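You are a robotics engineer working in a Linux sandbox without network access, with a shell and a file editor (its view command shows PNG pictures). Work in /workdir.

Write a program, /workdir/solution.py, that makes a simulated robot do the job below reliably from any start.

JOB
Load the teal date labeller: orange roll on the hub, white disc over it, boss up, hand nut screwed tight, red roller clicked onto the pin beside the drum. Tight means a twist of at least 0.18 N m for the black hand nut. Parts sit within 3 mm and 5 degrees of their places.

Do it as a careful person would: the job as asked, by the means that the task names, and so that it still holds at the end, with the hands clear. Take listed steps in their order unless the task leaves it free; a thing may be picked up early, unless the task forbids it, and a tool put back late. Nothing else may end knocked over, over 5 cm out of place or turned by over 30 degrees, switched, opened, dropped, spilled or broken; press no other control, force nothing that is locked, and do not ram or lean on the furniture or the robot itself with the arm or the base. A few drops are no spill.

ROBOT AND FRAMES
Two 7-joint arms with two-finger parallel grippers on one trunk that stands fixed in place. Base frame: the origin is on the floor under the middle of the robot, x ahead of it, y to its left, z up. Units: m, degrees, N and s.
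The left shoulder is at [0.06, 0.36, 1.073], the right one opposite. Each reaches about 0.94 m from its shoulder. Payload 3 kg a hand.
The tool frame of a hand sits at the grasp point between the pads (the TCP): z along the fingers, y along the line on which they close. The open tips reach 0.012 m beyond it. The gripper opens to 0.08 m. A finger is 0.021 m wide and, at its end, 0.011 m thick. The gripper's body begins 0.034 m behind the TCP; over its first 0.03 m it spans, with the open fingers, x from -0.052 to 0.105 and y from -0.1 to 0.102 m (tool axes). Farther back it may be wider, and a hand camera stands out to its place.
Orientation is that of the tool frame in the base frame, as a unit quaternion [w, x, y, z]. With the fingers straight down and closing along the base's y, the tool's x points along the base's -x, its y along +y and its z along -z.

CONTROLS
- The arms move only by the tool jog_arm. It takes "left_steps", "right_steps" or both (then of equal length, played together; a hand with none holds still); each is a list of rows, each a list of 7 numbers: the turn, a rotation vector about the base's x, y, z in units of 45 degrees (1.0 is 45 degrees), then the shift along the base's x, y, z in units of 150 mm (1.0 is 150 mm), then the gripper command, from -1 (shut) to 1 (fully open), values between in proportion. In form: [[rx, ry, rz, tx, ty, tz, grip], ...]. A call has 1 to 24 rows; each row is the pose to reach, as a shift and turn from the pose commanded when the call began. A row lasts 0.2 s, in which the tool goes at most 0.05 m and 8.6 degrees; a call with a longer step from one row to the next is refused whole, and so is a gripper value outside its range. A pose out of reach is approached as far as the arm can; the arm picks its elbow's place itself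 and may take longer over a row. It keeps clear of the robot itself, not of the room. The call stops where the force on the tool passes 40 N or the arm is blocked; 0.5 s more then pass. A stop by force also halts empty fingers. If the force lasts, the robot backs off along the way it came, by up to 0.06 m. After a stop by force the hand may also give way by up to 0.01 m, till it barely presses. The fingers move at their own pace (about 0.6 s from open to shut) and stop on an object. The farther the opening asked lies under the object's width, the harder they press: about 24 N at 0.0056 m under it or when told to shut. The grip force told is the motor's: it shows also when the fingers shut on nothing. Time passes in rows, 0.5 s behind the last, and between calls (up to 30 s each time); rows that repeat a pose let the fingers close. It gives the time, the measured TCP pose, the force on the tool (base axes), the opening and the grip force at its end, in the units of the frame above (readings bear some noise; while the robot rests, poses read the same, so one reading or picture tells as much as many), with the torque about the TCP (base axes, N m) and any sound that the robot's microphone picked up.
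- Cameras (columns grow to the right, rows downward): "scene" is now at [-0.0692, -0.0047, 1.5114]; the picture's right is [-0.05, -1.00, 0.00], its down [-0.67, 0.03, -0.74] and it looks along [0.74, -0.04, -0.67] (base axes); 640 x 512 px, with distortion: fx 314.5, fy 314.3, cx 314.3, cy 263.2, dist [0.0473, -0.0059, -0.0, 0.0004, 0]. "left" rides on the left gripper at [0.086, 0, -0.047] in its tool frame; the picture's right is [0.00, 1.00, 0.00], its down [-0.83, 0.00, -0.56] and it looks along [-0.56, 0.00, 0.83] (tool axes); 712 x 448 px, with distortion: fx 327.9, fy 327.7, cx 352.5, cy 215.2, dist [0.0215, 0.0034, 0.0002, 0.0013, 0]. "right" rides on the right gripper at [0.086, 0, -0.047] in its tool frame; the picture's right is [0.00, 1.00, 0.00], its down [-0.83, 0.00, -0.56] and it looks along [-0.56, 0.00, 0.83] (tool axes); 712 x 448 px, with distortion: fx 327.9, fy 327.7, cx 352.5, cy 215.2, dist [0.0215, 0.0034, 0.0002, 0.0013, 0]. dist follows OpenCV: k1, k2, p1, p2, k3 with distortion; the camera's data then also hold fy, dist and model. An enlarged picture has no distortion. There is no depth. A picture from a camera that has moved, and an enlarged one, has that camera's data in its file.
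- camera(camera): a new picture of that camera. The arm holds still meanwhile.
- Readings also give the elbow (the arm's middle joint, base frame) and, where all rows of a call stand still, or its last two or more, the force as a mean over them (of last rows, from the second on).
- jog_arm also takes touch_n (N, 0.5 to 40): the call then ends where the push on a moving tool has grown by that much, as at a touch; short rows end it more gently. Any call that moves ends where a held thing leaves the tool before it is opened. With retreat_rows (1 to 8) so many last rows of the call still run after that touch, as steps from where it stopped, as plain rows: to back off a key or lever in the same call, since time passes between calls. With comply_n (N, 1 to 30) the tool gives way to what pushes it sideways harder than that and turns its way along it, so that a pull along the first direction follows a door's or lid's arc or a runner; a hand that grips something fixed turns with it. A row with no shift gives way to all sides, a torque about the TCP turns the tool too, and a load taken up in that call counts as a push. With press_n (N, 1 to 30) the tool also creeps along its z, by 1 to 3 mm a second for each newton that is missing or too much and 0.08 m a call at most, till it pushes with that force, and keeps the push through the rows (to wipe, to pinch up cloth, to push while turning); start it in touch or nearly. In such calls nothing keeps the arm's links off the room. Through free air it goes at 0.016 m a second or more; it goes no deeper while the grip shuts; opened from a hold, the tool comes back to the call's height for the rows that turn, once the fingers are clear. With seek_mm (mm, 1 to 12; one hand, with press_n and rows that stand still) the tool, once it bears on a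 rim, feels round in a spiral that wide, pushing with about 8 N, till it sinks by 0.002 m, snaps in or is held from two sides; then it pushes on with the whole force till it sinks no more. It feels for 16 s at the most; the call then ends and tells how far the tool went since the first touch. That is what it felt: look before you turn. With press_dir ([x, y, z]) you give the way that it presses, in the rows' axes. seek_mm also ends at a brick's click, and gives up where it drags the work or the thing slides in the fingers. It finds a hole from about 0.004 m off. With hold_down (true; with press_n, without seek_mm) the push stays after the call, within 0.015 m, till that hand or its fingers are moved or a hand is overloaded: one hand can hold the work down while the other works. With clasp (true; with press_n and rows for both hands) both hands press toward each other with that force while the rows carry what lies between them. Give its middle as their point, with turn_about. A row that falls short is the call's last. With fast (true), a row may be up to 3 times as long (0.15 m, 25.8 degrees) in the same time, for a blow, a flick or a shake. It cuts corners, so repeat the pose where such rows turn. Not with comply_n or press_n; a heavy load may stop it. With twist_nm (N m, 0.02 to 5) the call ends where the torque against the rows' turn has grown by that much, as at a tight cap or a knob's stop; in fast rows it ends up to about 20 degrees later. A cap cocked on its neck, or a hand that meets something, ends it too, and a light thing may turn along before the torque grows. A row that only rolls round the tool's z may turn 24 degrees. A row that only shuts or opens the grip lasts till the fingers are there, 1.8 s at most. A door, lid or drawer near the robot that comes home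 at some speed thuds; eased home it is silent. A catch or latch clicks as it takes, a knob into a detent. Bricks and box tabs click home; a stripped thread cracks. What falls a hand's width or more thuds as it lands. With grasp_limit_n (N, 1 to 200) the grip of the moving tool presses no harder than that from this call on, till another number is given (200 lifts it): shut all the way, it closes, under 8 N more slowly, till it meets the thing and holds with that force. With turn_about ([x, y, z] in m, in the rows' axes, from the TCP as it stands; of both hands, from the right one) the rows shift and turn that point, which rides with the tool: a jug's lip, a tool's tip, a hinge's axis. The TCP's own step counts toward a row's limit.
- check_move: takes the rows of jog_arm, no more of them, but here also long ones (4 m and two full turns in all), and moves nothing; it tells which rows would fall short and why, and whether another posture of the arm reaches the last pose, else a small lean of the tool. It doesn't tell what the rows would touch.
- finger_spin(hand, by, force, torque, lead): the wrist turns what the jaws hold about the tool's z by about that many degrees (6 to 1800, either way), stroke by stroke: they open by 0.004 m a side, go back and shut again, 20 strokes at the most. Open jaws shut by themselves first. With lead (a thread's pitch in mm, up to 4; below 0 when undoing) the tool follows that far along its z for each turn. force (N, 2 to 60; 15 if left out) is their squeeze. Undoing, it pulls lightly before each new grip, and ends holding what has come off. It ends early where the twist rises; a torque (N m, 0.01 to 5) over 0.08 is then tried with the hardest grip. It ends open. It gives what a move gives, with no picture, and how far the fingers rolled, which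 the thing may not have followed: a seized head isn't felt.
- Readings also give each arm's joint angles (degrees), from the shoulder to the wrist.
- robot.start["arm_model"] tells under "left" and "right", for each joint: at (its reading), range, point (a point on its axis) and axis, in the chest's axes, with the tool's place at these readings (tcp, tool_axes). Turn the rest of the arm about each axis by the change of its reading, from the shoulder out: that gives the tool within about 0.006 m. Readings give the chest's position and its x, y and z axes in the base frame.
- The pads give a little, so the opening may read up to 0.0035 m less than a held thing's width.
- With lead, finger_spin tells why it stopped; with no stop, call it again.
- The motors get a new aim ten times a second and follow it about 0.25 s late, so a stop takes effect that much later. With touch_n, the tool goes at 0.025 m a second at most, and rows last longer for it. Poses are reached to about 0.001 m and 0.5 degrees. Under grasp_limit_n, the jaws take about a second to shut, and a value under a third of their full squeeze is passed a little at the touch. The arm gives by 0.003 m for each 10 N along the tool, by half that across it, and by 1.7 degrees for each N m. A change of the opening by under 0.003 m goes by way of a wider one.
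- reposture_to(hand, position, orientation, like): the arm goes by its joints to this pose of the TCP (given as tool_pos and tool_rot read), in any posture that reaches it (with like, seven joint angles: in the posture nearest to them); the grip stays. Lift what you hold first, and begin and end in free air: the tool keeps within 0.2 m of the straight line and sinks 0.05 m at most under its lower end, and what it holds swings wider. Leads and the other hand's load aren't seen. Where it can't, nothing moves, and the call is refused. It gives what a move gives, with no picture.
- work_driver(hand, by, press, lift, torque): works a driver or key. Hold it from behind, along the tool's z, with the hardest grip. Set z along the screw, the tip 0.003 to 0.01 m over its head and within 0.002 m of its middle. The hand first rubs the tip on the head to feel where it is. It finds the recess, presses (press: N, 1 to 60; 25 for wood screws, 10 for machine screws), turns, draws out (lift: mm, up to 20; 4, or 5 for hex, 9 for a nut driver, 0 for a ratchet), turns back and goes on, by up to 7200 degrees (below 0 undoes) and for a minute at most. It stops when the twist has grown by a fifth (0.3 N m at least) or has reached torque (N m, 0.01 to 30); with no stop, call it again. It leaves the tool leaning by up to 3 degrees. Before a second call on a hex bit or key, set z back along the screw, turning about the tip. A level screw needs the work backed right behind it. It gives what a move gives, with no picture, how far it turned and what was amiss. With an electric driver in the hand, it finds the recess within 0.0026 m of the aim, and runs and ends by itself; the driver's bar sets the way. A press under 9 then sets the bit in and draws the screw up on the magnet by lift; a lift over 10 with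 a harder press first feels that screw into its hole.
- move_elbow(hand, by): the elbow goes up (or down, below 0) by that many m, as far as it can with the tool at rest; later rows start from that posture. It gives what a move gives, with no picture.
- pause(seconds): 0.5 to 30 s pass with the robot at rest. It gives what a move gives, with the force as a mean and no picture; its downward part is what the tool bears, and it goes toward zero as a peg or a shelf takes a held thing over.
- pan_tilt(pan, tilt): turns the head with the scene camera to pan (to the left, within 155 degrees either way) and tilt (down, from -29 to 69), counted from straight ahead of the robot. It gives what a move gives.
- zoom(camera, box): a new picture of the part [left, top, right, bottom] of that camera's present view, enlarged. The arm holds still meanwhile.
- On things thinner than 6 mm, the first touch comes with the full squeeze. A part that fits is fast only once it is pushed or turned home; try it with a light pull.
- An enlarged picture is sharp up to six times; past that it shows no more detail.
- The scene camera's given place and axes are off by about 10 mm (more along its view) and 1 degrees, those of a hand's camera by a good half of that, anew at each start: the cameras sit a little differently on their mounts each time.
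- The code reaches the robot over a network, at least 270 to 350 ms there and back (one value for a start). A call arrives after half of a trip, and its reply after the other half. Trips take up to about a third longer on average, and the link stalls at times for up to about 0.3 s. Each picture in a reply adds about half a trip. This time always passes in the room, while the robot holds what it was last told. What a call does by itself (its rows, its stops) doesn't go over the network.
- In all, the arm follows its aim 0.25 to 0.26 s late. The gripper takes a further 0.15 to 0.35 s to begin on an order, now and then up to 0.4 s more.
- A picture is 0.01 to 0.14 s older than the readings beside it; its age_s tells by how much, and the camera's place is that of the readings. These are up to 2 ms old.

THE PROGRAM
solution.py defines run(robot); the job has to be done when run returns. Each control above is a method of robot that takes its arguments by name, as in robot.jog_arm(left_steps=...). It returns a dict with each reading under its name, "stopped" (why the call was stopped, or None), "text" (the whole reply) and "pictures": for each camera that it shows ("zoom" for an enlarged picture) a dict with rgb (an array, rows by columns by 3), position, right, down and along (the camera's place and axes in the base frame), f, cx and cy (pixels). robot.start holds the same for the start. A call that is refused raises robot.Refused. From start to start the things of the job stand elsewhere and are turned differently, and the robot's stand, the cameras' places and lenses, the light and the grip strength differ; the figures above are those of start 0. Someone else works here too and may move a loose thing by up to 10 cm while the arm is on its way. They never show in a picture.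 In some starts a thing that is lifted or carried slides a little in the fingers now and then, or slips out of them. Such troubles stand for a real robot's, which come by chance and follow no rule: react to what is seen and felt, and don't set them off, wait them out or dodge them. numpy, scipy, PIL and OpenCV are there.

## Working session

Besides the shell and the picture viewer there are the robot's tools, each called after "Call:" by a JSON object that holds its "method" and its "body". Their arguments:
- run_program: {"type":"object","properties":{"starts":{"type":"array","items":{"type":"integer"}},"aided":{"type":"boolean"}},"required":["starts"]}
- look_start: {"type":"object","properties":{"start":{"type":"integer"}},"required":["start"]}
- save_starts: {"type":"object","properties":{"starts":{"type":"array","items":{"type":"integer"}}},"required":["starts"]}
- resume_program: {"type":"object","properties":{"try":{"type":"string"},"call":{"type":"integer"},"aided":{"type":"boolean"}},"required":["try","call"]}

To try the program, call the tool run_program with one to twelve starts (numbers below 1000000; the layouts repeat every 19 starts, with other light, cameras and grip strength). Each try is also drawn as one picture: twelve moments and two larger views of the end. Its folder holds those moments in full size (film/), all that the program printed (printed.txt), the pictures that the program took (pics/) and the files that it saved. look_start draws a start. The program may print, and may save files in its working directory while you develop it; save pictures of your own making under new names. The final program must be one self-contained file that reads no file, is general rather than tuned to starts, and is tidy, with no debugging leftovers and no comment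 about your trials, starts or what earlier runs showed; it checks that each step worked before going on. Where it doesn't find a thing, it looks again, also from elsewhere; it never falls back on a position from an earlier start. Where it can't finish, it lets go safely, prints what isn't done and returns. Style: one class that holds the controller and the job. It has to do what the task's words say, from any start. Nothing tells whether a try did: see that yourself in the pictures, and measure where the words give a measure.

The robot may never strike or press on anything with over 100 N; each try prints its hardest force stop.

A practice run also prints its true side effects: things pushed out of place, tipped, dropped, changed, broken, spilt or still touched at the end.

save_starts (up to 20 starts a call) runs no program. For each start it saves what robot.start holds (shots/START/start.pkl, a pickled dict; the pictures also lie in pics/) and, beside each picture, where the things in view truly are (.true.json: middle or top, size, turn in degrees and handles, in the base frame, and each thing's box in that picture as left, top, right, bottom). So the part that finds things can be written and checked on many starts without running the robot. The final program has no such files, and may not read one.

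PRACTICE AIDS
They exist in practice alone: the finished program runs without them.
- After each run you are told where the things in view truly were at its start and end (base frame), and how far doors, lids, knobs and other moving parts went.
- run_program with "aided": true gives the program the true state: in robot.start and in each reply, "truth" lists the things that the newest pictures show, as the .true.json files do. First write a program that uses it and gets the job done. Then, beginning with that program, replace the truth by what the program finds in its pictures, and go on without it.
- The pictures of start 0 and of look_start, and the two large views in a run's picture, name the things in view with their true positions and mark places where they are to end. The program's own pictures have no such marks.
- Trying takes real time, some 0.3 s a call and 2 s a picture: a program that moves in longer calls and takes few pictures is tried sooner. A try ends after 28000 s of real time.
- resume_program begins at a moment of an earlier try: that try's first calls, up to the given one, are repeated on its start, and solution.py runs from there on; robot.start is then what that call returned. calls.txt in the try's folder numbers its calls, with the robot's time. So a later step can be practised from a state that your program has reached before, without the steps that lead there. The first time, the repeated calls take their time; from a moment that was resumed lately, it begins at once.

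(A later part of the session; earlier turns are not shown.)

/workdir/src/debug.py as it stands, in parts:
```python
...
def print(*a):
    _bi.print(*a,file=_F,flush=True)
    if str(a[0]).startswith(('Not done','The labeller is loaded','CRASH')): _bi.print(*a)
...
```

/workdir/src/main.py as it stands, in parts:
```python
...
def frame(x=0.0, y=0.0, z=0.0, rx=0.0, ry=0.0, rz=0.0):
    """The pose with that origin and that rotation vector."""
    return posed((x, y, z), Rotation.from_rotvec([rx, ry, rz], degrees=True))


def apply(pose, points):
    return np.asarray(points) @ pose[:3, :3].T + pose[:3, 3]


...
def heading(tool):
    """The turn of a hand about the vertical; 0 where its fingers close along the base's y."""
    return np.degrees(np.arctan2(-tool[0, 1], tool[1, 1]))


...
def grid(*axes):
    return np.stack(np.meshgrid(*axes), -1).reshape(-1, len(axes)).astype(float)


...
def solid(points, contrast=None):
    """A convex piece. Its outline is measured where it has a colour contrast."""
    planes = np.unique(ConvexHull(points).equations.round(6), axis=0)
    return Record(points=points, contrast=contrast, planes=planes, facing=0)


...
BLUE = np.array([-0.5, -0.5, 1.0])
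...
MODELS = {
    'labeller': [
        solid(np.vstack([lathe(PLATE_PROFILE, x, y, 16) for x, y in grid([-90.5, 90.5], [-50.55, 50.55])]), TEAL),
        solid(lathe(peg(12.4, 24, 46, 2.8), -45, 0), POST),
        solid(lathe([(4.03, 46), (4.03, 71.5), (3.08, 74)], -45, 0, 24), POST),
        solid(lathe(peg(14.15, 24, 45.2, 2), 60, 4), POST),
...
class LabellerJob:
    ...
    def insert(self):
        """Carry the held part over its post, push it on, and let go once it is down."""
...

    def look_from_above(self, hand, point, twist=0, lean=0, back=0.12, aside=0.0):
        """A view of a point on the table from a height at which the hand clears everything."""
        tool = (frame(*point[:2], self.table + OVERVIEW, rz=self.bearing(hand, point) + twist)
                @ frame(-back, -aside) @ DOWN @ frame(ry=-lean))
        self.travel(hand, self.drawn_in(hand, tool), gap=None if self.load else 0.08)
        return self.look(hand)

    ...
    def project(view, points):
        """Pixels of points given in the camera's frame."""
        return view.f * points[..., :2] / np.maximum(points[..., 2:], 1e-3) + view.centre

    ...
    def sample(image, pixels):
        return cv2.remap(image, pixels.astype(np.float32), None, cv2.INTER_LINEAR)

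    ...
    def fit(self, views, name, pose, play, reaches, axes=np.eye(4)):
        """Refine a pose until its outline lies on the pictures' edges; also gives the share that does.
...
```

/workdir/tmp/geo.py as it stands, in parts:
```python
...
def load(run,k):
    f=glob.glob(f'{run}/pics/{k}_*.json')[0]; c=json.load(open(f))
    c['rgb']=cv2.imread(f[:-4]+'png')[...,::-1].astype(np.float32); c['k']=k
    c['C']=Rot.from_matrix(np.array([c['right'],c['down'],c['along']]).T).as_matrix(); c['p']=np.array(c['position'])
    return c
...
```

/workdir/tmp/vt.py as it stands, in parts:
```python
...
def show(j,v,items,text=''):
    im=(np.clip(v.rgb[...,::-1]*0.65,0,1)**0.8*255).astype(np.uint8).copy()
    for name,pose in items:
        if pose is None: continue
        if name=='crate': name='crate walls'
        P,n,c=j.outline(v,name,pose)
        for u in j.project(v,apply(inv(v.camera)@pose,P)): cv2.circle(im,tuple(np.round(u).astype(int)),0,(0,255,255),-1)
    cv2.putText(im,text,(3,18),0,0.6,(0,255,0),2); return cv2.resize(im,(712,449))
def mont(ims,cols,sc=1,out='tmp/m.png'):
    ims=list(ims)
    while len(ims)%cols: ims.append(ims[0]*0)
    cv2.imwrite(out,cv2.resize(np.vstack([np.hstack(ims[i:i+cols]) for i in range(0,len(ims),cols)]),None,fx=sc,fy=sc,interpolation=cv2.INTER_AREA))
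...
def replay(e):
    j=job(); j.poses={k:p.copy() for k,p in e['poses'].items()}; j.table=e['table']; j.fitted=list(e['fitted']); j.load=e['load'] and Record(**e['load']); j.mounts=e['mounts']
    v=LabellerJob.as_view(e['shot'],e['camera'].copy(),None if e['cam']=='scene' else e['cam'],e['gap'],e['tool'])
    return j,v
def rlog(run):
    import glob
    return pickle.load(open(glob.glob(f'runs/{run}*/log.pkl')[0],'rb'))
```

```bash
cd /workdir && for f in $(grep -l seek_mm runs/01[78]*/debug.txt); do echo "== $f"; grep -B3 -A3 seek_mm $f | cut -c1-330; done; grep -c "not gone home" runs/01[78]*/debug.txt
```

```text
== runs/017_start0/debug.txt
  LOAD nut change [ 0.2  0.  -0.1] [-0.1  0.2  0. ] now [ 0.9  0.7 13.8]
  fit labeller [follow_labeller] [634.6 -36.5 850.4] yaw 14.4 slant 0.0 share 0.88 moved [-0.3  0.   0. ] truth [0.634, -0.038, 0.887] yaw 14.0 tilt 0 [0.85, 0.924]
   c125 t223.2 r n2 {'touch_n': 4} at [593.  -48.  939.3] yaw 30 err [1.1 0.1 5.1] 0.4 F[0.8, -0.5, 0.2] T[-0.01, 0.0, -0.05] gap 0.0308 24.3 stopped in row 2 (right hand): the force on the tool changed by as muc 
   c126 t228.8 r n2 {'press_n': 10, 'press_dir': [0, 0, -1], 'seek_mm': 3} at [592.  -48.2 934.1] yaw 31 err [-1.  -0.2 -5.2] 0.4 F[0.8, 0.6, 1.1] T[-0.04, -0.04, 0.0] gap 0.0306 24.1 stopped in row 2 (right hand): it sank and bears again, or is held fro {'the right tool went since the first touch': [-0.0009, -0.0002, -0.0045]}
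  LOOK 35 c127 right insert
  fit nut [measure_load] [591.  -47.6 920.8] yaw 33.8 slant 0.9 share 0.98 moved [-0.4 -0.1  0.3] truth [0.591, -0.049, 0.928] yaw 78.0 tilt 0 [0.92, 0.937]
  LOAD nut change [ 0.4  0.2 -0.3] [-0.1  0.8  6. ] now [ 1.3  0.9 13.5]
== runs/017_start3/debug.txt
  LOAD nut change [ 0.3 -0.  -0.2] [ 0.   0.3 -0.2] now [ 1.4 -0.8 14.1]
  fit labeller [follow_labeller] [695.6  -6.6 850.5] yaw -87.3 slant 0.0 share 0.61 moved [0.  0.4 0. ] truth [0.693, -0.006, 0.887] yaw -87.0 tilt 0 [0.85, 0.924]
   c215 t348.6 r n3 {'touch_n': 4} at [694.5  39.1 940.3] yaw 32 err [ 0.4 -0.6  5.7] 0.3 F[-0.6, -0.3, 1.0] T[-0.04, 0.01, -0.03] gap 0.0308 21.6 stopped in row 3 (right hand): the force on the tool changed by as muc 
   c216 t355.3 r n2 {'press_n': 10, 'press_dir': [0, 0, -1], 'seek_mm': 3} at [692.   39.4 935.4] yaw 32 err [-2.5  0.3 -4.9] 0.3 F[1.2, 1.1, 0.4] T[0.0, -0.03, 0.0] gap 0.0304 21.2 stopped in row 2 (right hand): it sank and bears again, or is held fro {'the right tool went since the first touch': [-0.0023, 0.0001, -0.0049]}
  LOOK 61 c217 right insert
  fit nut [measure_load] [692.   37.9 921.7] yaw 34.0 slant 1.2 share 0.88 moved [0.3 0.2 0.4] truth [0.691, 0.039, 0.928] yaw 168.0 tilt 0 [0.92, 0.937]
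  LOAD nut change [-0.3  0.1 -0.4] [-0.1  1.2  5. ] now [ 1.  -0.8 13.7]
== runs/017_start5/debug.txt
  LOAD nut change [ 0.4 -0.1 -0.3] [-0.   0.3 -0.1] now [ 3.7 -0.4 14.5]
  fit labeller [follow_labeller] [ 789.3 -121.7  850.6] yaw 138.5 slant 0.0 share 0.77 moved [-0.1 -0.1  0. ] truth [0.791, -0.121, 0.887] yaw 139.0 tilt 0 [0.85, 0.924]
   c109 t188.4 r n3 {'touch_n': 4} at [ 824.8 -150.8  940.3] yaw 15 err [ 0.4 -0.1  4.8] 0.2 F[-0.8, -0.1, -0.8] T[0.02, 0.05, -0.01] gap 0.0306 35.0 stopped in row 3 (right hand): the force on the tool changed by as muc 
   c110 t193.6 r n2 {'press_n': 10, 'press_dir': [0, 0, -1], 'seek_mm': 3} at [ 824.1 -151.   935.9] yaw 15 err [-0.7 -0.2 -4.4] 0.4 F[0.2, 0.7, 0.8] T[-0.04, -0.03, 0.02] gap 0.0306 34.8 stopped in row 2 (right hand): it sank and bears again, or is held fro {'the right tool went since the first touch': [-0.0005, 0.0, -0.004]}
  LOOK 33 c111 right insert
  fit nut [measure_load] [ 822.4 -151.7  920.9] yaw 16.5 slant 1.5 share 0.95 moved [-0.1 -0.  -0. ] truth [0.825, -0.151, 0.928] yaw 61.0 tilt 0 [0.92, 0.937]
  LOAD nut change [0.1 0.  0. ] [0.  1.2 0.1] now [ 3.8 -0.4 14.5]
== runs/017_start7/debug.txt
  LOAD disc change [-0. -0. -0.] [ 0. -0. -0.] now [-1.1 -1.1 18.9]
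  fit labeller [follow_labeller] [641.2  37.1 850.5] yaw 103.1 slant 0.0 share 0.78 moved [0.3 0.  0. ] truth [0.641, 0.039, 0.887] yaw 103.0 tilt 0 [0.85, 0.924]
   c84 t157.4 l n11 {'touch_n': 4} at [651.6  -5.  942.6] yaw -32 err [ 0.4  0.3 27.1] 0.1 F[-0.2, 0.8, -1.1] T[0.01, 0.01, 0.0] gap 0.0242 37.3 stopped in row 3 (left hand): the force on the tool changed by as much 
   c85 t164.8 l n2 {'press_n': 10, 'press_dir': [0, 0, -1], 'seek_mm': 3} at [649.2  -5.3 915.6] yaw -32 err [ -2.4  -0.3 -27. ] 0.2 F[-0.2, 0.0, 1.6] T[0.03, 0.03, -0.02] gap 0.0242 37.4 stopped in row 2 (left hand): it sank and bears again, or is held from {'the left tool went since the first touch': [-0.0026, -0.0002, 0.0]}
  LOOK 25 c86 left insert
  fit disc [measure_load] [649.6  -7.  896.7] yaw -0.7 slant 0.2 share 0.87 moved [-0.  0.  0.] truth [0.649, -0.005, 0.904] yaw -138.0 tilt 0 [0.896, 0.913]
  LOAD disc change [ 0.1  0.  -0. ] [-0.1  0.1  0. ] now [-1.  -1.1 18.9]
== runs/017_start9/debug.txt
  LOAD nut change [ 0.2 -0.1 -0.1] [ 0.3  0.2 -0.2] now [ 1.3 -0.6 13.7]
  fit labeller [follow_labeller] [659.5  37.  850.5] yaw -165.9 slant 0.0 share 0.69 moved [ 0.5 -0.7  0. ] truth [0.66, 0.038, 0.887] yaw -165.0 tilt 0 [0.85, 0.924]
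   c107 t195.8 l n3 {'touch_n': 4} at [703.3  48.3 938.2] yaw -26 err [-0.9  0.3  3.9] 0.4 F[0.3, -0.1, 0.5] T[-0.01, 0.0, -0.01] gap 0.031 37.4 stopped in row 3 (left hand): the force on the tool changed by as much 
   c108 t201.6 l n2 {'press_n': 10, 'press_dir': [0, 0, -1], 'seek_mm': 3} at [703.5  49.3 934.1] yaw -26 err [ 0.2  1.  -4.1] 0.9 F[-0.6, 0.7, 1.1] T[-0.04, -0.07, 0.05] gap 0.0308 36.6 stopped in row 2 (left hand): it sank and bears again, or is held from {'the left tool went since the first touch': [0.0, 0.0, 0.0]}
  LOOK 33 c109 left insert
  fit nut [measure_load] [702.3  49.  920.2] yaw 11.5 slant 0.9 share 0.98 moved [-0.1  0.   0. ] truth [0.704, 0.049, 0.928] yaw 101.0 tilt 0 [0.92, 0.937]
  LOAD nut change [ 0.1 -0.  -0. ] [-0.   1.1 -1.5] now [ 1.4 -0.6 13.7]
== runs/018_start12/debug.txt
  fit disc [measure_load] [732.3  80.4 925.8] yaw -0.9 slant 0.1 share 0.93 moved [ 0.4 -0.2 -0.7] truth [0.731, 0.08, 0.934] yaw -70.0 tilt 0 [0.926, 0.942]
  LOAD disc change [-0.4 -0.   0.7] [-0.   0.1 -0. ] now [-0.5  1.  18.5]
   c84 t147.1 l n10 {'touch_n': 4} at [731.4  78.7 942. ] yaw -22 err [ 0.8 -0.1 27.2] 0.4 F[-0.9, 0.1, -0.3] T[0.0, 0.01, -0.01] gap 0.0243 32.1 stopped in row 3 (left hand): the force on the tool changed by as much 
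   c85 t155.7 l n2 {'press_n': 10, 'press_dir': [0, 0, -1], 'seek_mm': 3} at [729.5  79.3 915. ] yaw -23 err [ -1.9   0.6 -27. ] 0.9 F[0.1, 0.4, -0.2] T[0.01, -0.05, 0.01] gap 0.0243 32.0 stopped in row 2 (left hand): it sank and bears again, or is held from {'the left tool went since the first touch': [-0.0019, 0.0007, -0.0001]
  LOOK 26 c86 left insert
  fit disc [measure_load] [730.2  80.3 897.4] yaw -1.3 slant 0.4 share 0.81 moved [-0.6  0.3  0.7] truth [0.729, 0.079, 0.905] yaw -70.0 tilt 0 [0.896, 0.913]
  LOAD disc change [ 0.6  0.  -0.7] [0.  0.9 0. ] now [ 0.1  1.  17.9]
--
  fit labeller [follow_labeller] [716.7  37.4 850.3] yaw -107.4 slant 0.0 share 0.81 moved [-0.   0.2  0. ] truth [0.715, 0.037, 0.887] yaw -108.0 tilt 0 [0.85, 0.924]
  fit nut [measure_load] [730.1  80.7 925.7] yaw -51.5 slant 0.1 share 0.92 moved [ 0.2 -0.1 -0.4] truth [0.729, 0.08, 0.934] yaw -8.0 tilt 2 [0.925, 0.943]
   c115 t203.8 l n2 {'touch_n': 4} at [732.4  79.  938.5] yaw -23 err [0.2 0.4 3.9] 0.3 F[-0.7, -0.5, 0.3] T[0.03, 0.05, -0.02] gap 0.0302 30.2 stopped in row 2 (left hand): the force on the tool changed by as much 
   c116 t221.4 l n2 {'press_n': 10, 'press_dir': [0, 0, -1], 'seek_mm': 3} at [727.   81.7 934.3] yaw -23 err [-5.4  2.7 -4.2] 0.3 F[8.1, -2.7, -1.2] T[-0.01, -0.1, -0.01] gap 0.0302 30.5  {'the left tool went since the first touch': [-0.005, 0.0034, -0.0002]}
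  LOOK 34 c117 left insert
  fit nut [measure_load] [724.9  84.  920.6] yaw -52.7 slant 1.3 share 0.88 moved [-0.1  0.1  0.5] truth [0.724, 0.083, 0.928] yaw -8.0 tilt 0 [0.92, 0.937]
  fit labeller [follow_labeller] [713.7  40.4 850.3] yaw -105.1 slant 0.0 share 0.82 moved [-3.  3.  0.] truth [0.712, 0.04, 0.887] yaw -105.0 tilt 0 [0.85, 0.925]
== runs/018_start18/debug.txt
  fit labeller [follow_labeller] [738.5 -23.9 850.5] yaw 28.6 slant 0.0 share 0.80 moved [ 0.3 -0.1  0. ] truth [0.739, -0.025, 0.887] yaw 28.0 tilt 0 [0.85, 0.924]
  fit disc [measure_load] [699.9 -45.8 927.1] yaw -19.4 slant 0.2 share 0.92 moved [ 0.3 -0.2 -0.4] truth [0.7, -0.047, 0.935] yaw 164.0 tilt 0 [0.927, 0.943]
   c89 t153.2 l n11 {'touch_n': 4} at [698.9 -46.9 943.2] yaw -33 err [ 0.3 -1.  27.3] 0.2 F[0.1, 0.7, 0.2] T[0.03, -0.02, 0.01] gap 0.0246 20.6 stopped in row 3 (left hand): the force on the tool changed by as much 
   c90 t157.2 l n2 {'press_n': 10, 'press_dir': [0, 0, -1], 'seek_mm': 3} at [699.  -46.6 915.9] yaw -32 err [  0.1   0.3 -27.3] 0.4 F[-0.3, -0.2, 0.4] T[-0.02, 0.03, 0.03] gap 0.0246 20.6 stopped in row 2 (left hand): it sank and bears again, or is held from {'the left tool went since the first touch': [-0.0001, 0.0003, -0.0274
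  LOOK 25 c91 left insert
  fit disc [measure_load] [698.9 -46.  897.1] yaw -19.0 slant 0.2 share 0.90 moved [-0.3  0.2  0.5] truth [0.699, -0.047, 0.905] yaw 164.0 tilt 0 [0.896, 0.913]
  fit labeller [follow_labeller] [738.5 -24.  850.5] yaw 28.6 slant 0.0 share 0.79 moved [ 0.  -0.1  0. ] truth [0.739, -0.025, 0.887] yaw 28.0 tilt 0 [0.85, 0.924]
== runs/018_start20/debug.txt
  fit labeller [follow_labeller] [513.6 -56.4 850.1] yaw -86.6 slant 0.0 share 0.71 moved [-0.1  0.1  0. ] truth [0.514, -0.057, 0.887] yaw -87.0 tilt 0 [0.85, 0.924]
  fit roller [measure_load] [537.3 -91.1 896.4] yaw -115.5 slant 0.3 share 0.99 moved [-0.2 -0.4 -0.3] truth [0.538, -0.091, 0.917] yaw 110.0 tilt 1 [0.897, 0.937]
   c240 t437.3 l n8 {'touch_n': 4} at [539.3 -91.3 936.9] yaw -113 err [ 2.7 -1.3 19.6] 0.5 F[0.2, 0.7, 0.4] T[0.0, 0.03, -0.02] gap 0.0118 40.7 stopped in row 3 (left hand): the force on the tool changed by as much 
   c241 t441.3 l n2 {'press_n': 10, 'press_dir': [0, 0, -1], 'seek_mm': 3} at [538.  -91.6 916.7] yaw -113 err [ -1.3  -0.3 -20.2] 0.3 F[-0.1, 0.3, 1.0] T[-0.04, 0.02, -0.04] gap 0.0118 40.6 stopped in row 2 (left hand): it sank and bears again, or is held from {'the left tool went since the first touch': [0.0001, 0.0, -0.0008],
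  LOOK 45 c242 left insert
  fit roller [measure_load] [537.5 -90.9 874.3] yaw -115.4 slant 0.5 share 0.99 moved [0.2 0.5 0.3] truth [0.538, -0.092, 0.894] yaw 110.0 tilt 0 [0.874, 0.914]
  fit labeller [follow_labeller] [513.4 -56.3 850.1] yaw -86.7 slant 0.0 share 0.64 moved [-0.1  0.   0. ] truth [0.514, -0.057, 0.887] yaw -87.0 tilt 0 [0.85, 0.924]
== runs/018_start30/debug.txt
  LOOK 32 c102 left hover
  fit labeller [follow_labeller] [731.9   1.9 851.7] yaw -147.4 slant 0.0 share 0.81 moved [0.3 0.1 0. ] truth [0.731, 0.002, 0.887] yaw -147.0 tilt 0 [0.85, 0.924]
   c103 t175.7 l n3 {'touch_n': 4} at [770.   25.6 939.7] yaw -25 err [-0.2 -0.2  3.1] 0.4 F[-0.3, 0.7, -0.7] T[-0.01, 0.01, 0.01] gap 0.0303 32.2 stopped in row 3 (left hand): the force on the tool changed by as much 
   c104 t193.3 l n2 {'press_n': 10, 'press_dir': [0, 0, -1], 'seek_mm': 3} at [767.6  32.1 935.9] yaw -26 err [-2.4  6.5 -3.8] 1.0 F[7.0, -4.0, 4.1] T[0.02, 0.01, -0.04] gap 0.0303 32.2  {'the left tool went since the first touch': [-0.0022, 0.0064, -0.0005]}
  LOOK 33 c105 left insert
  fit nut [measure_load] [767.2  32.8 921.3] yaw -42.3 slant 0.8 share 0.92 moved [-0.4 -0.   0.2] truth [0.766, 0.033, 0.928] yaw -132.0 tilt 0 [0.92, 0.937]
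  fit labeller [follow_labeller] [731.    5.9 851.7] yaw -145.8 slant 0.0 share 0.59 moved [-1.   3.9  0. ] truth [0.73, 0.007, 0.887] yaw -145.0 tilt 0 [0.85, 0.925]
runs/017_start0/debug.txt:0
runs/017_start3/debug.txt:0
runs/017_start5/debug.txt:0
runs/017_start6/debug.txt:0
runs/017_start7/debug.txt:0
runs/017_start9/debug.txt:0
runs/018_start12/debug.txt:0
runs/018_start13/debug.txt:0
runs/018_start15/debug.txt:0
runs/018_start16/debug.txt:0
runs/018_start17/debug.txt:0
runs/018_start18/debug.txt:0
runs/018_start20/debug.txt:0
runs/018_start21/debug.txt:0
runs/018_start23/debug.txt:0
runs/018_start27/debug.txt:0
runs/018_start29/debug.txt:0
runs/018_start30/debug.txt:0
```

```bash
cd /workdir && cat > tmp/bare.py <<'E'
import sys; sys.path.insert(0,'tmp')
from vt import *
ims=[]
for run in sys.argv[1:]:
    L=rlog(run); es=[e for e in L if e['who']=='look_from_above' and 'crate' in e['poses'] and 'roll' not in e['poses']]
    e=es[-1]; j,v=replay(e)
    steps=np.arange(-0.36,0.36,0.002)
    places=j.poses['labeller'][:3,3]+grid(steps,steps,[0]).reshape(len(steps),-1,3)
    top=j.sample(v.rgb,j.project(v,apply(inv(v.camera),places)))
    sm=cv2.GaussianBlur(top,(0,0),1.2)
    g=cv2.morphologyEx(sm,cv2.MORPH_GRADIENT,np.ones((3,3))).max(2)
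    mask=((g<0.05)&(sm.min(2)>0.4)).astype(np.uint8)
    mask=cv2.erode(mask,np.ones((3,3)))
    n,lab=cv2.connectedComponents(mask,connectivity=4)
    near=lab[120:240,120:240]; k=np.bincount(near[near>0]).argmax()
    im=(np.clip(top[...,::-1]*0.7,0,1)**0.8*255).astype(np.uint8)
    im2=im.copy(); im2[lab==k,1]=255
    ims+= [np.hstack([im,im2]).transpose(0,1,2)]
mont(ims,2,0.95)
E
python3 tmp/bare.py 018_start29 018_start20 018_start13 018_start15 018_start12 017_start7 018_start16 017_start6
```

```text
(no output)
```

View /workdir/tmp/m.png

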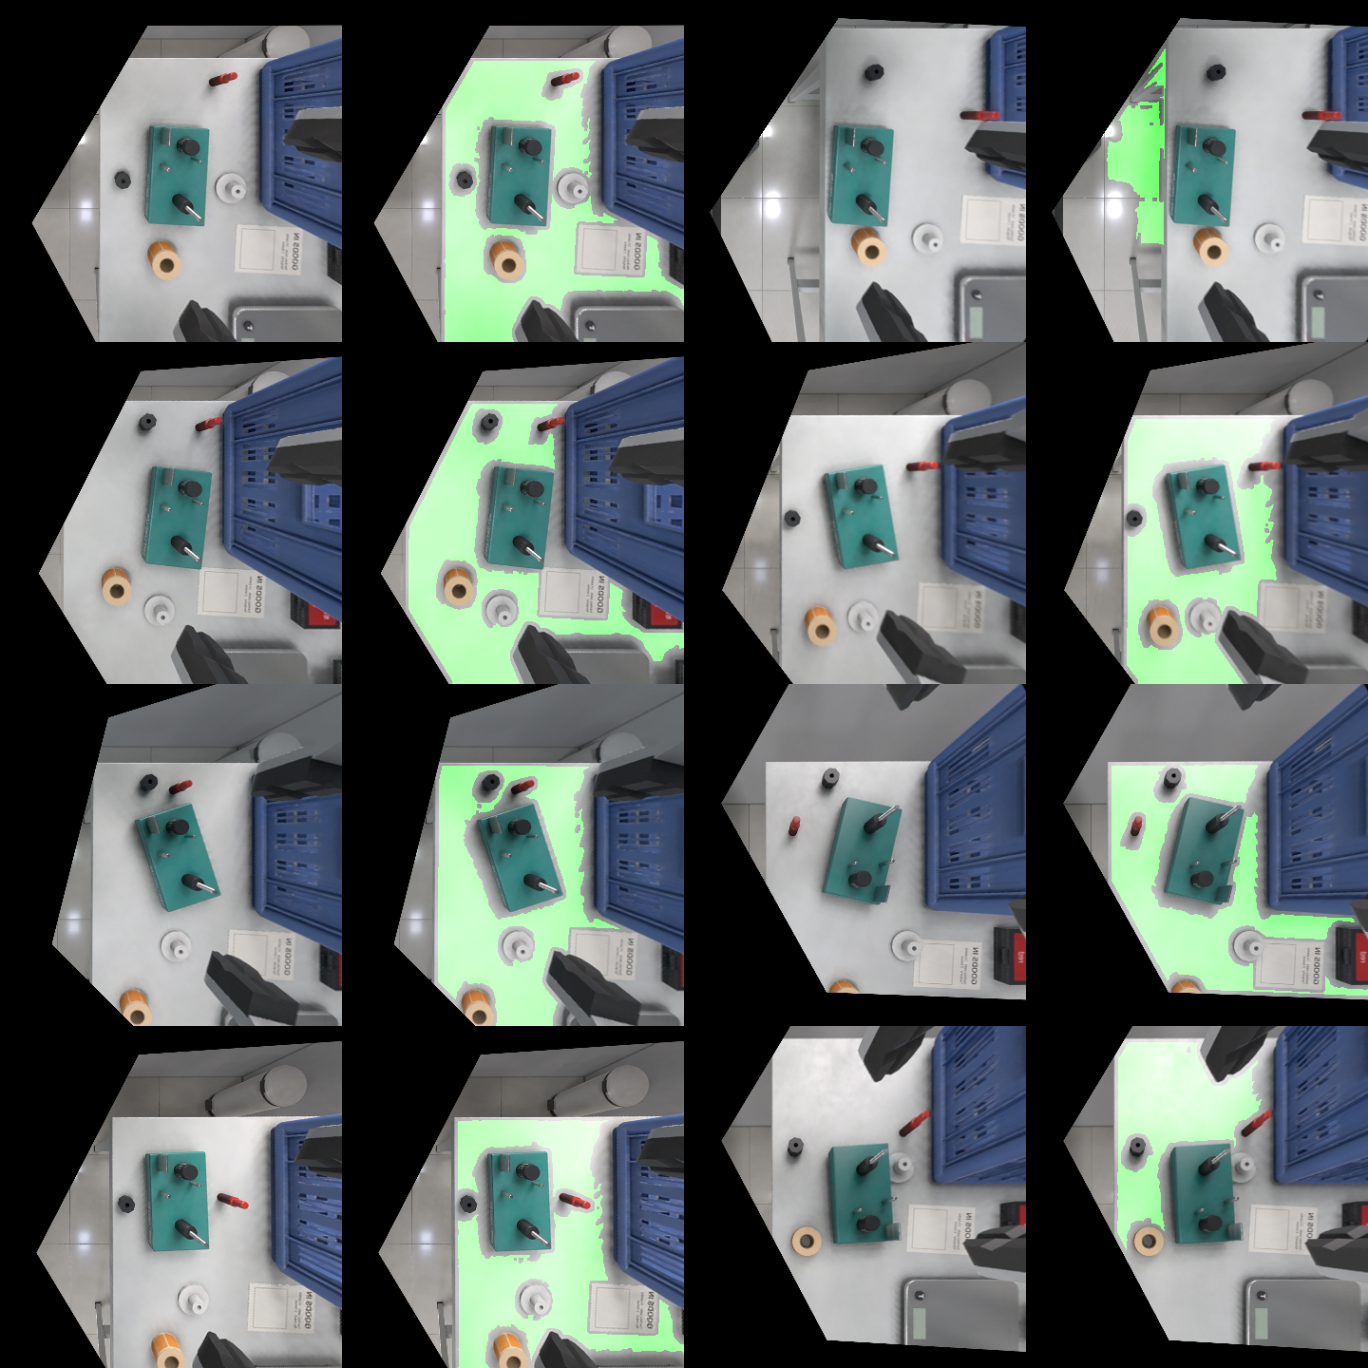

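```bash
cd /workdir && python3 - <<'E'
import pickle,glob,numpy as np
N=('date labeller','orange label roll','white guide disc','black hand nut','red ink roller')
lay={}
for r in sorted(glob.glob('runs/01[4678]_*/log.pkl')):
    L=pickle.load(open(r,'rb')); prev={}; out=[]
    s=int(r.split('start')[1].split('/')[0])
    for e in L:
        for n in N:
            t=e['truth'].get(n)
            if not t: continue
            c=np.array(t['centre'])
            if n in prev and abs(c[2]-prev[n][2])<0.002 and np.linalg.norm(c-prev[n])>0.02 and t['foot_top_z'][0]<0.853: out.append((n[-6:],(prev[n][:2]*1000).astype(int).tolist(),((c-prev[n])[:2]*1000).astype(int).tolist(),e['call']))
            prev[n]=c
        if 'picking crate' in e['truth']: lay[s%19]=e['truth']['picking crate']['centre'][:2]
    if out: print(r[5:16],out,lay.get(s%19))
print(sorted(lay.items()))
E
```

```text
014_start3/ [('l roll', [703, 231], [-4, -66], 41)] [1.075, -0.045]
014_start4/ [('beller', [635, -27], [59, -31], 25)] [1.025, -0.095]
014_start5/ [('l roll', [677, 87], [40, -38], 40)] [1.125, -0.145]
014_start6/ [('beller', [644, -68], [22, -91], 25)] [1.025, -0.145]
014_start9/ [('l roll', [637, 200], [4, 71], 40)] [1.075, 0.005]
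017_start0/ [('e disc', [704, 151], [-31, 52], 73)] [1.025, -0.095]
017_start6/ [('beller', [644, -68], [32, 95], 25)] [1.025, -0.145]
018_start13 [('beller', [637, -47], [90, 27], 26), ('nd nut', [672, -209], [-16, 76], 116)] [1.025, -0.095]
018_start16 [('beller', [680, 16], [-5, -56], 26)] [1.075, -0.045]
018_start17 [('nd nut', [635, -130], [83, 24], 104)] [1.076, -0.045]
018_start20 [('beller', [605, -100], [-91, 42], 27)] [0.975, -0.195]
018_start23 [('nd nut', [540, -78], [26, -90], 100)] [1.025, -0.095]
018_start27 [('beller', [669, -26], [-57, 15], 29)] [1.075, -0.045]
[(0, [1.025, -0.095]), (1, [0.975, -0.195]), (2, [1.025, -0.045]), (3, [1.075, -0.045]), (4, [1.025, -0.095]), (5, [1.125, -0.145]), (6, [1.025, -0.145]), (7, [0.975, 0.005]), (8, [1.075, -0.045]), (9, [1.075, 0.005]), (10, [0.925, -0.145]), (11, [1.125, -0.045]), (12, [1.075, 0.005]), (13, [1.025, -0.095]), (15, [0.975, -0.195]), (16, [1.075, -0.045]), (17, [1.076, -0.045]), (18, [1.125, -0.095])]
```

```bash
cd /workdir && cat > tmp/cr2.py <<'E'
import sys; sys.path.insert(0,'tmp')
from vt import *
import glob
data=[]
for r in sorted(glob.glob('runs/01[78]_*/log.pkl')):
    L=pickle.load(open(r,'rb')); t=[e['truth']['picking crate'] for e in L if 'picking crate' in e['truth']][0]
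    es=[e for e in L if e['who']=='look_from_above'][:5]; after=[e for e in L if 'crate' in e['poses']][0]
    vs=[]
    for e in es:
        j,v=replay(e); v.camera=v.camera@after['mounts'][e['cam']]; vs.append(v)
    j.poses={'labeller':after['poses']['labeller']}; j.table=after['table']
    data.append((j,vs,t['centre']))
for b,t in ((0.186,0.2),(0.19,0.2),(0.193,0.2),(0.196,0.2),(0.2,0.2),(0.19,0.203)):
    MODELS['crate walls']=[solid(np.vstack([grid([-b,b],[-b+.05,b-.05],[0]),grid([-t,t],[-t+.05,t-.05],[0.17])]),BLUE)]
    E=[]
    for j,vs,c in data:
        p,s=j.fit(vs,'crate walls',frame(c[0]-0.01,c[1]+0.005,j.table),(0.02,0.02,0,0,0,4),(0.05,0.03,0.015,0.008,0.004))
        E.append([*(p[:2,3]-c[:2])*1000,heading(p),s])
    E=np.array(E); print(b,t,np.median(E,0).round(2),E.std(0).round(2),abs(E[:,:2]).max(0).round(1))
E
python3 tmp/cr2.py
```

```text
0.186 0.2 [-2.56  2.59  0.14  0.58] [1.09 3.42 0.59 0.09] [4.4 7.6]
0.19 0.2 [1.43 2.09 0.17 0.61] [1.07 3.14 0.55 0.09] [3.2 6.4]
0.193 0.2 [4.24 1.17 0.15 0.62] [1.03 3.21 0.29 0.08] [6.3 5.7]
0.196 0.2 [7.26 1.12 0.13 0.65] [1.07 2.89 0.36 0.08] [9.2 6.8]
0.2 0.2 [10.9   0.66  0.14  0.79] [1.01 1.7  0.26 0.07] [12.7  3.2]
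0.19 0.203 [1.37 1.26 0.19 0.59] [1.06 1.97 0.4  0.09] [3.3 6.6]
```

```bash
cd /workdir && python3 - <<'E'
s=open('tmp/cr2.py').read()
i=s.index('for b,t in')
s=s[:i]+'''
for b,c_,h in ((0.189,0.139,0.17),(0.189,0.145,0.17),(0.189,0.15,0.17),(0.189,0.139,0.15),(0.189,0.139,0.16),(0.189,0.139,0.135)):
    MODELS['crate walls']=[solid(grid([-b,b],[-c_,c_],[0,h]),BLUE)]+([solid(grid([-.2,.2],[-.15,.15],[h,0.17]),BLUE)] if h<0.17 else [])
    E=[]
    for j,vs,c in data:
        p,s=j.fit(vs,'crate walls',frame(c[0]-0.01,c[1]+0.005,j.table),(0.02,0.02,0,0,0,4),(0.05,0.03,0.015,0.008,0.004))
        E.append([*(p[:2,3]-c[:2])*1000,heading(p),s])
    E=np.array(E); print(b,c_,h,np.median(E,0).round(2),E.std(0).round(2),abs(E[:,:2]).max(0).round(1))
MODELS['crate walls']=[solid(grid([-.189,.189],[-.139,.139],[0,.15]),BLUE),solid(grid([-.2,.2],[-.15,.15],[.15,0.17]),BLUE)]
j,vs,c=data[9]
mont([show(j,v,[('crate',frame(c[0],c[1],j.table))]) for v in vs[:4]],2)
'''
open('tmp/cr2.py','w').write(s)
E
python3 tmp/cr2.py
```

```text
0.189 0.139 0.17 [ 0.2  12.05  0.17  0.73] [1.03 9.63 0.34 0.07] [ 2.2 16.4]
0.189 0.145 0.17 [0.11 5.33 0.2  0.69] [1.03 6.33 0.32 0.07] [2.3 9.3]
0.189 0.15 0.17 [-0.08  0.62  0.15  0.79] [1.   1.66 0.26 0.07] [1.7 3.3]
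0.189 0.139 0.15 [ 0.06 12.53  0.17  0.59] [1.02 5.78 0.27 0.08] [ 2.2 14.3]
0.189 0.139 0.16 [ 0.29 12.52  0.18  0.6 ] [1.03 6.34 0.32 0.08] [ 2.2 14.3]
0.189 0.139 0.135 [ 0.13 12.11  0.16  0.56] [1.04 7.63 0.29 0.08] [ 2.2 14.7]
```

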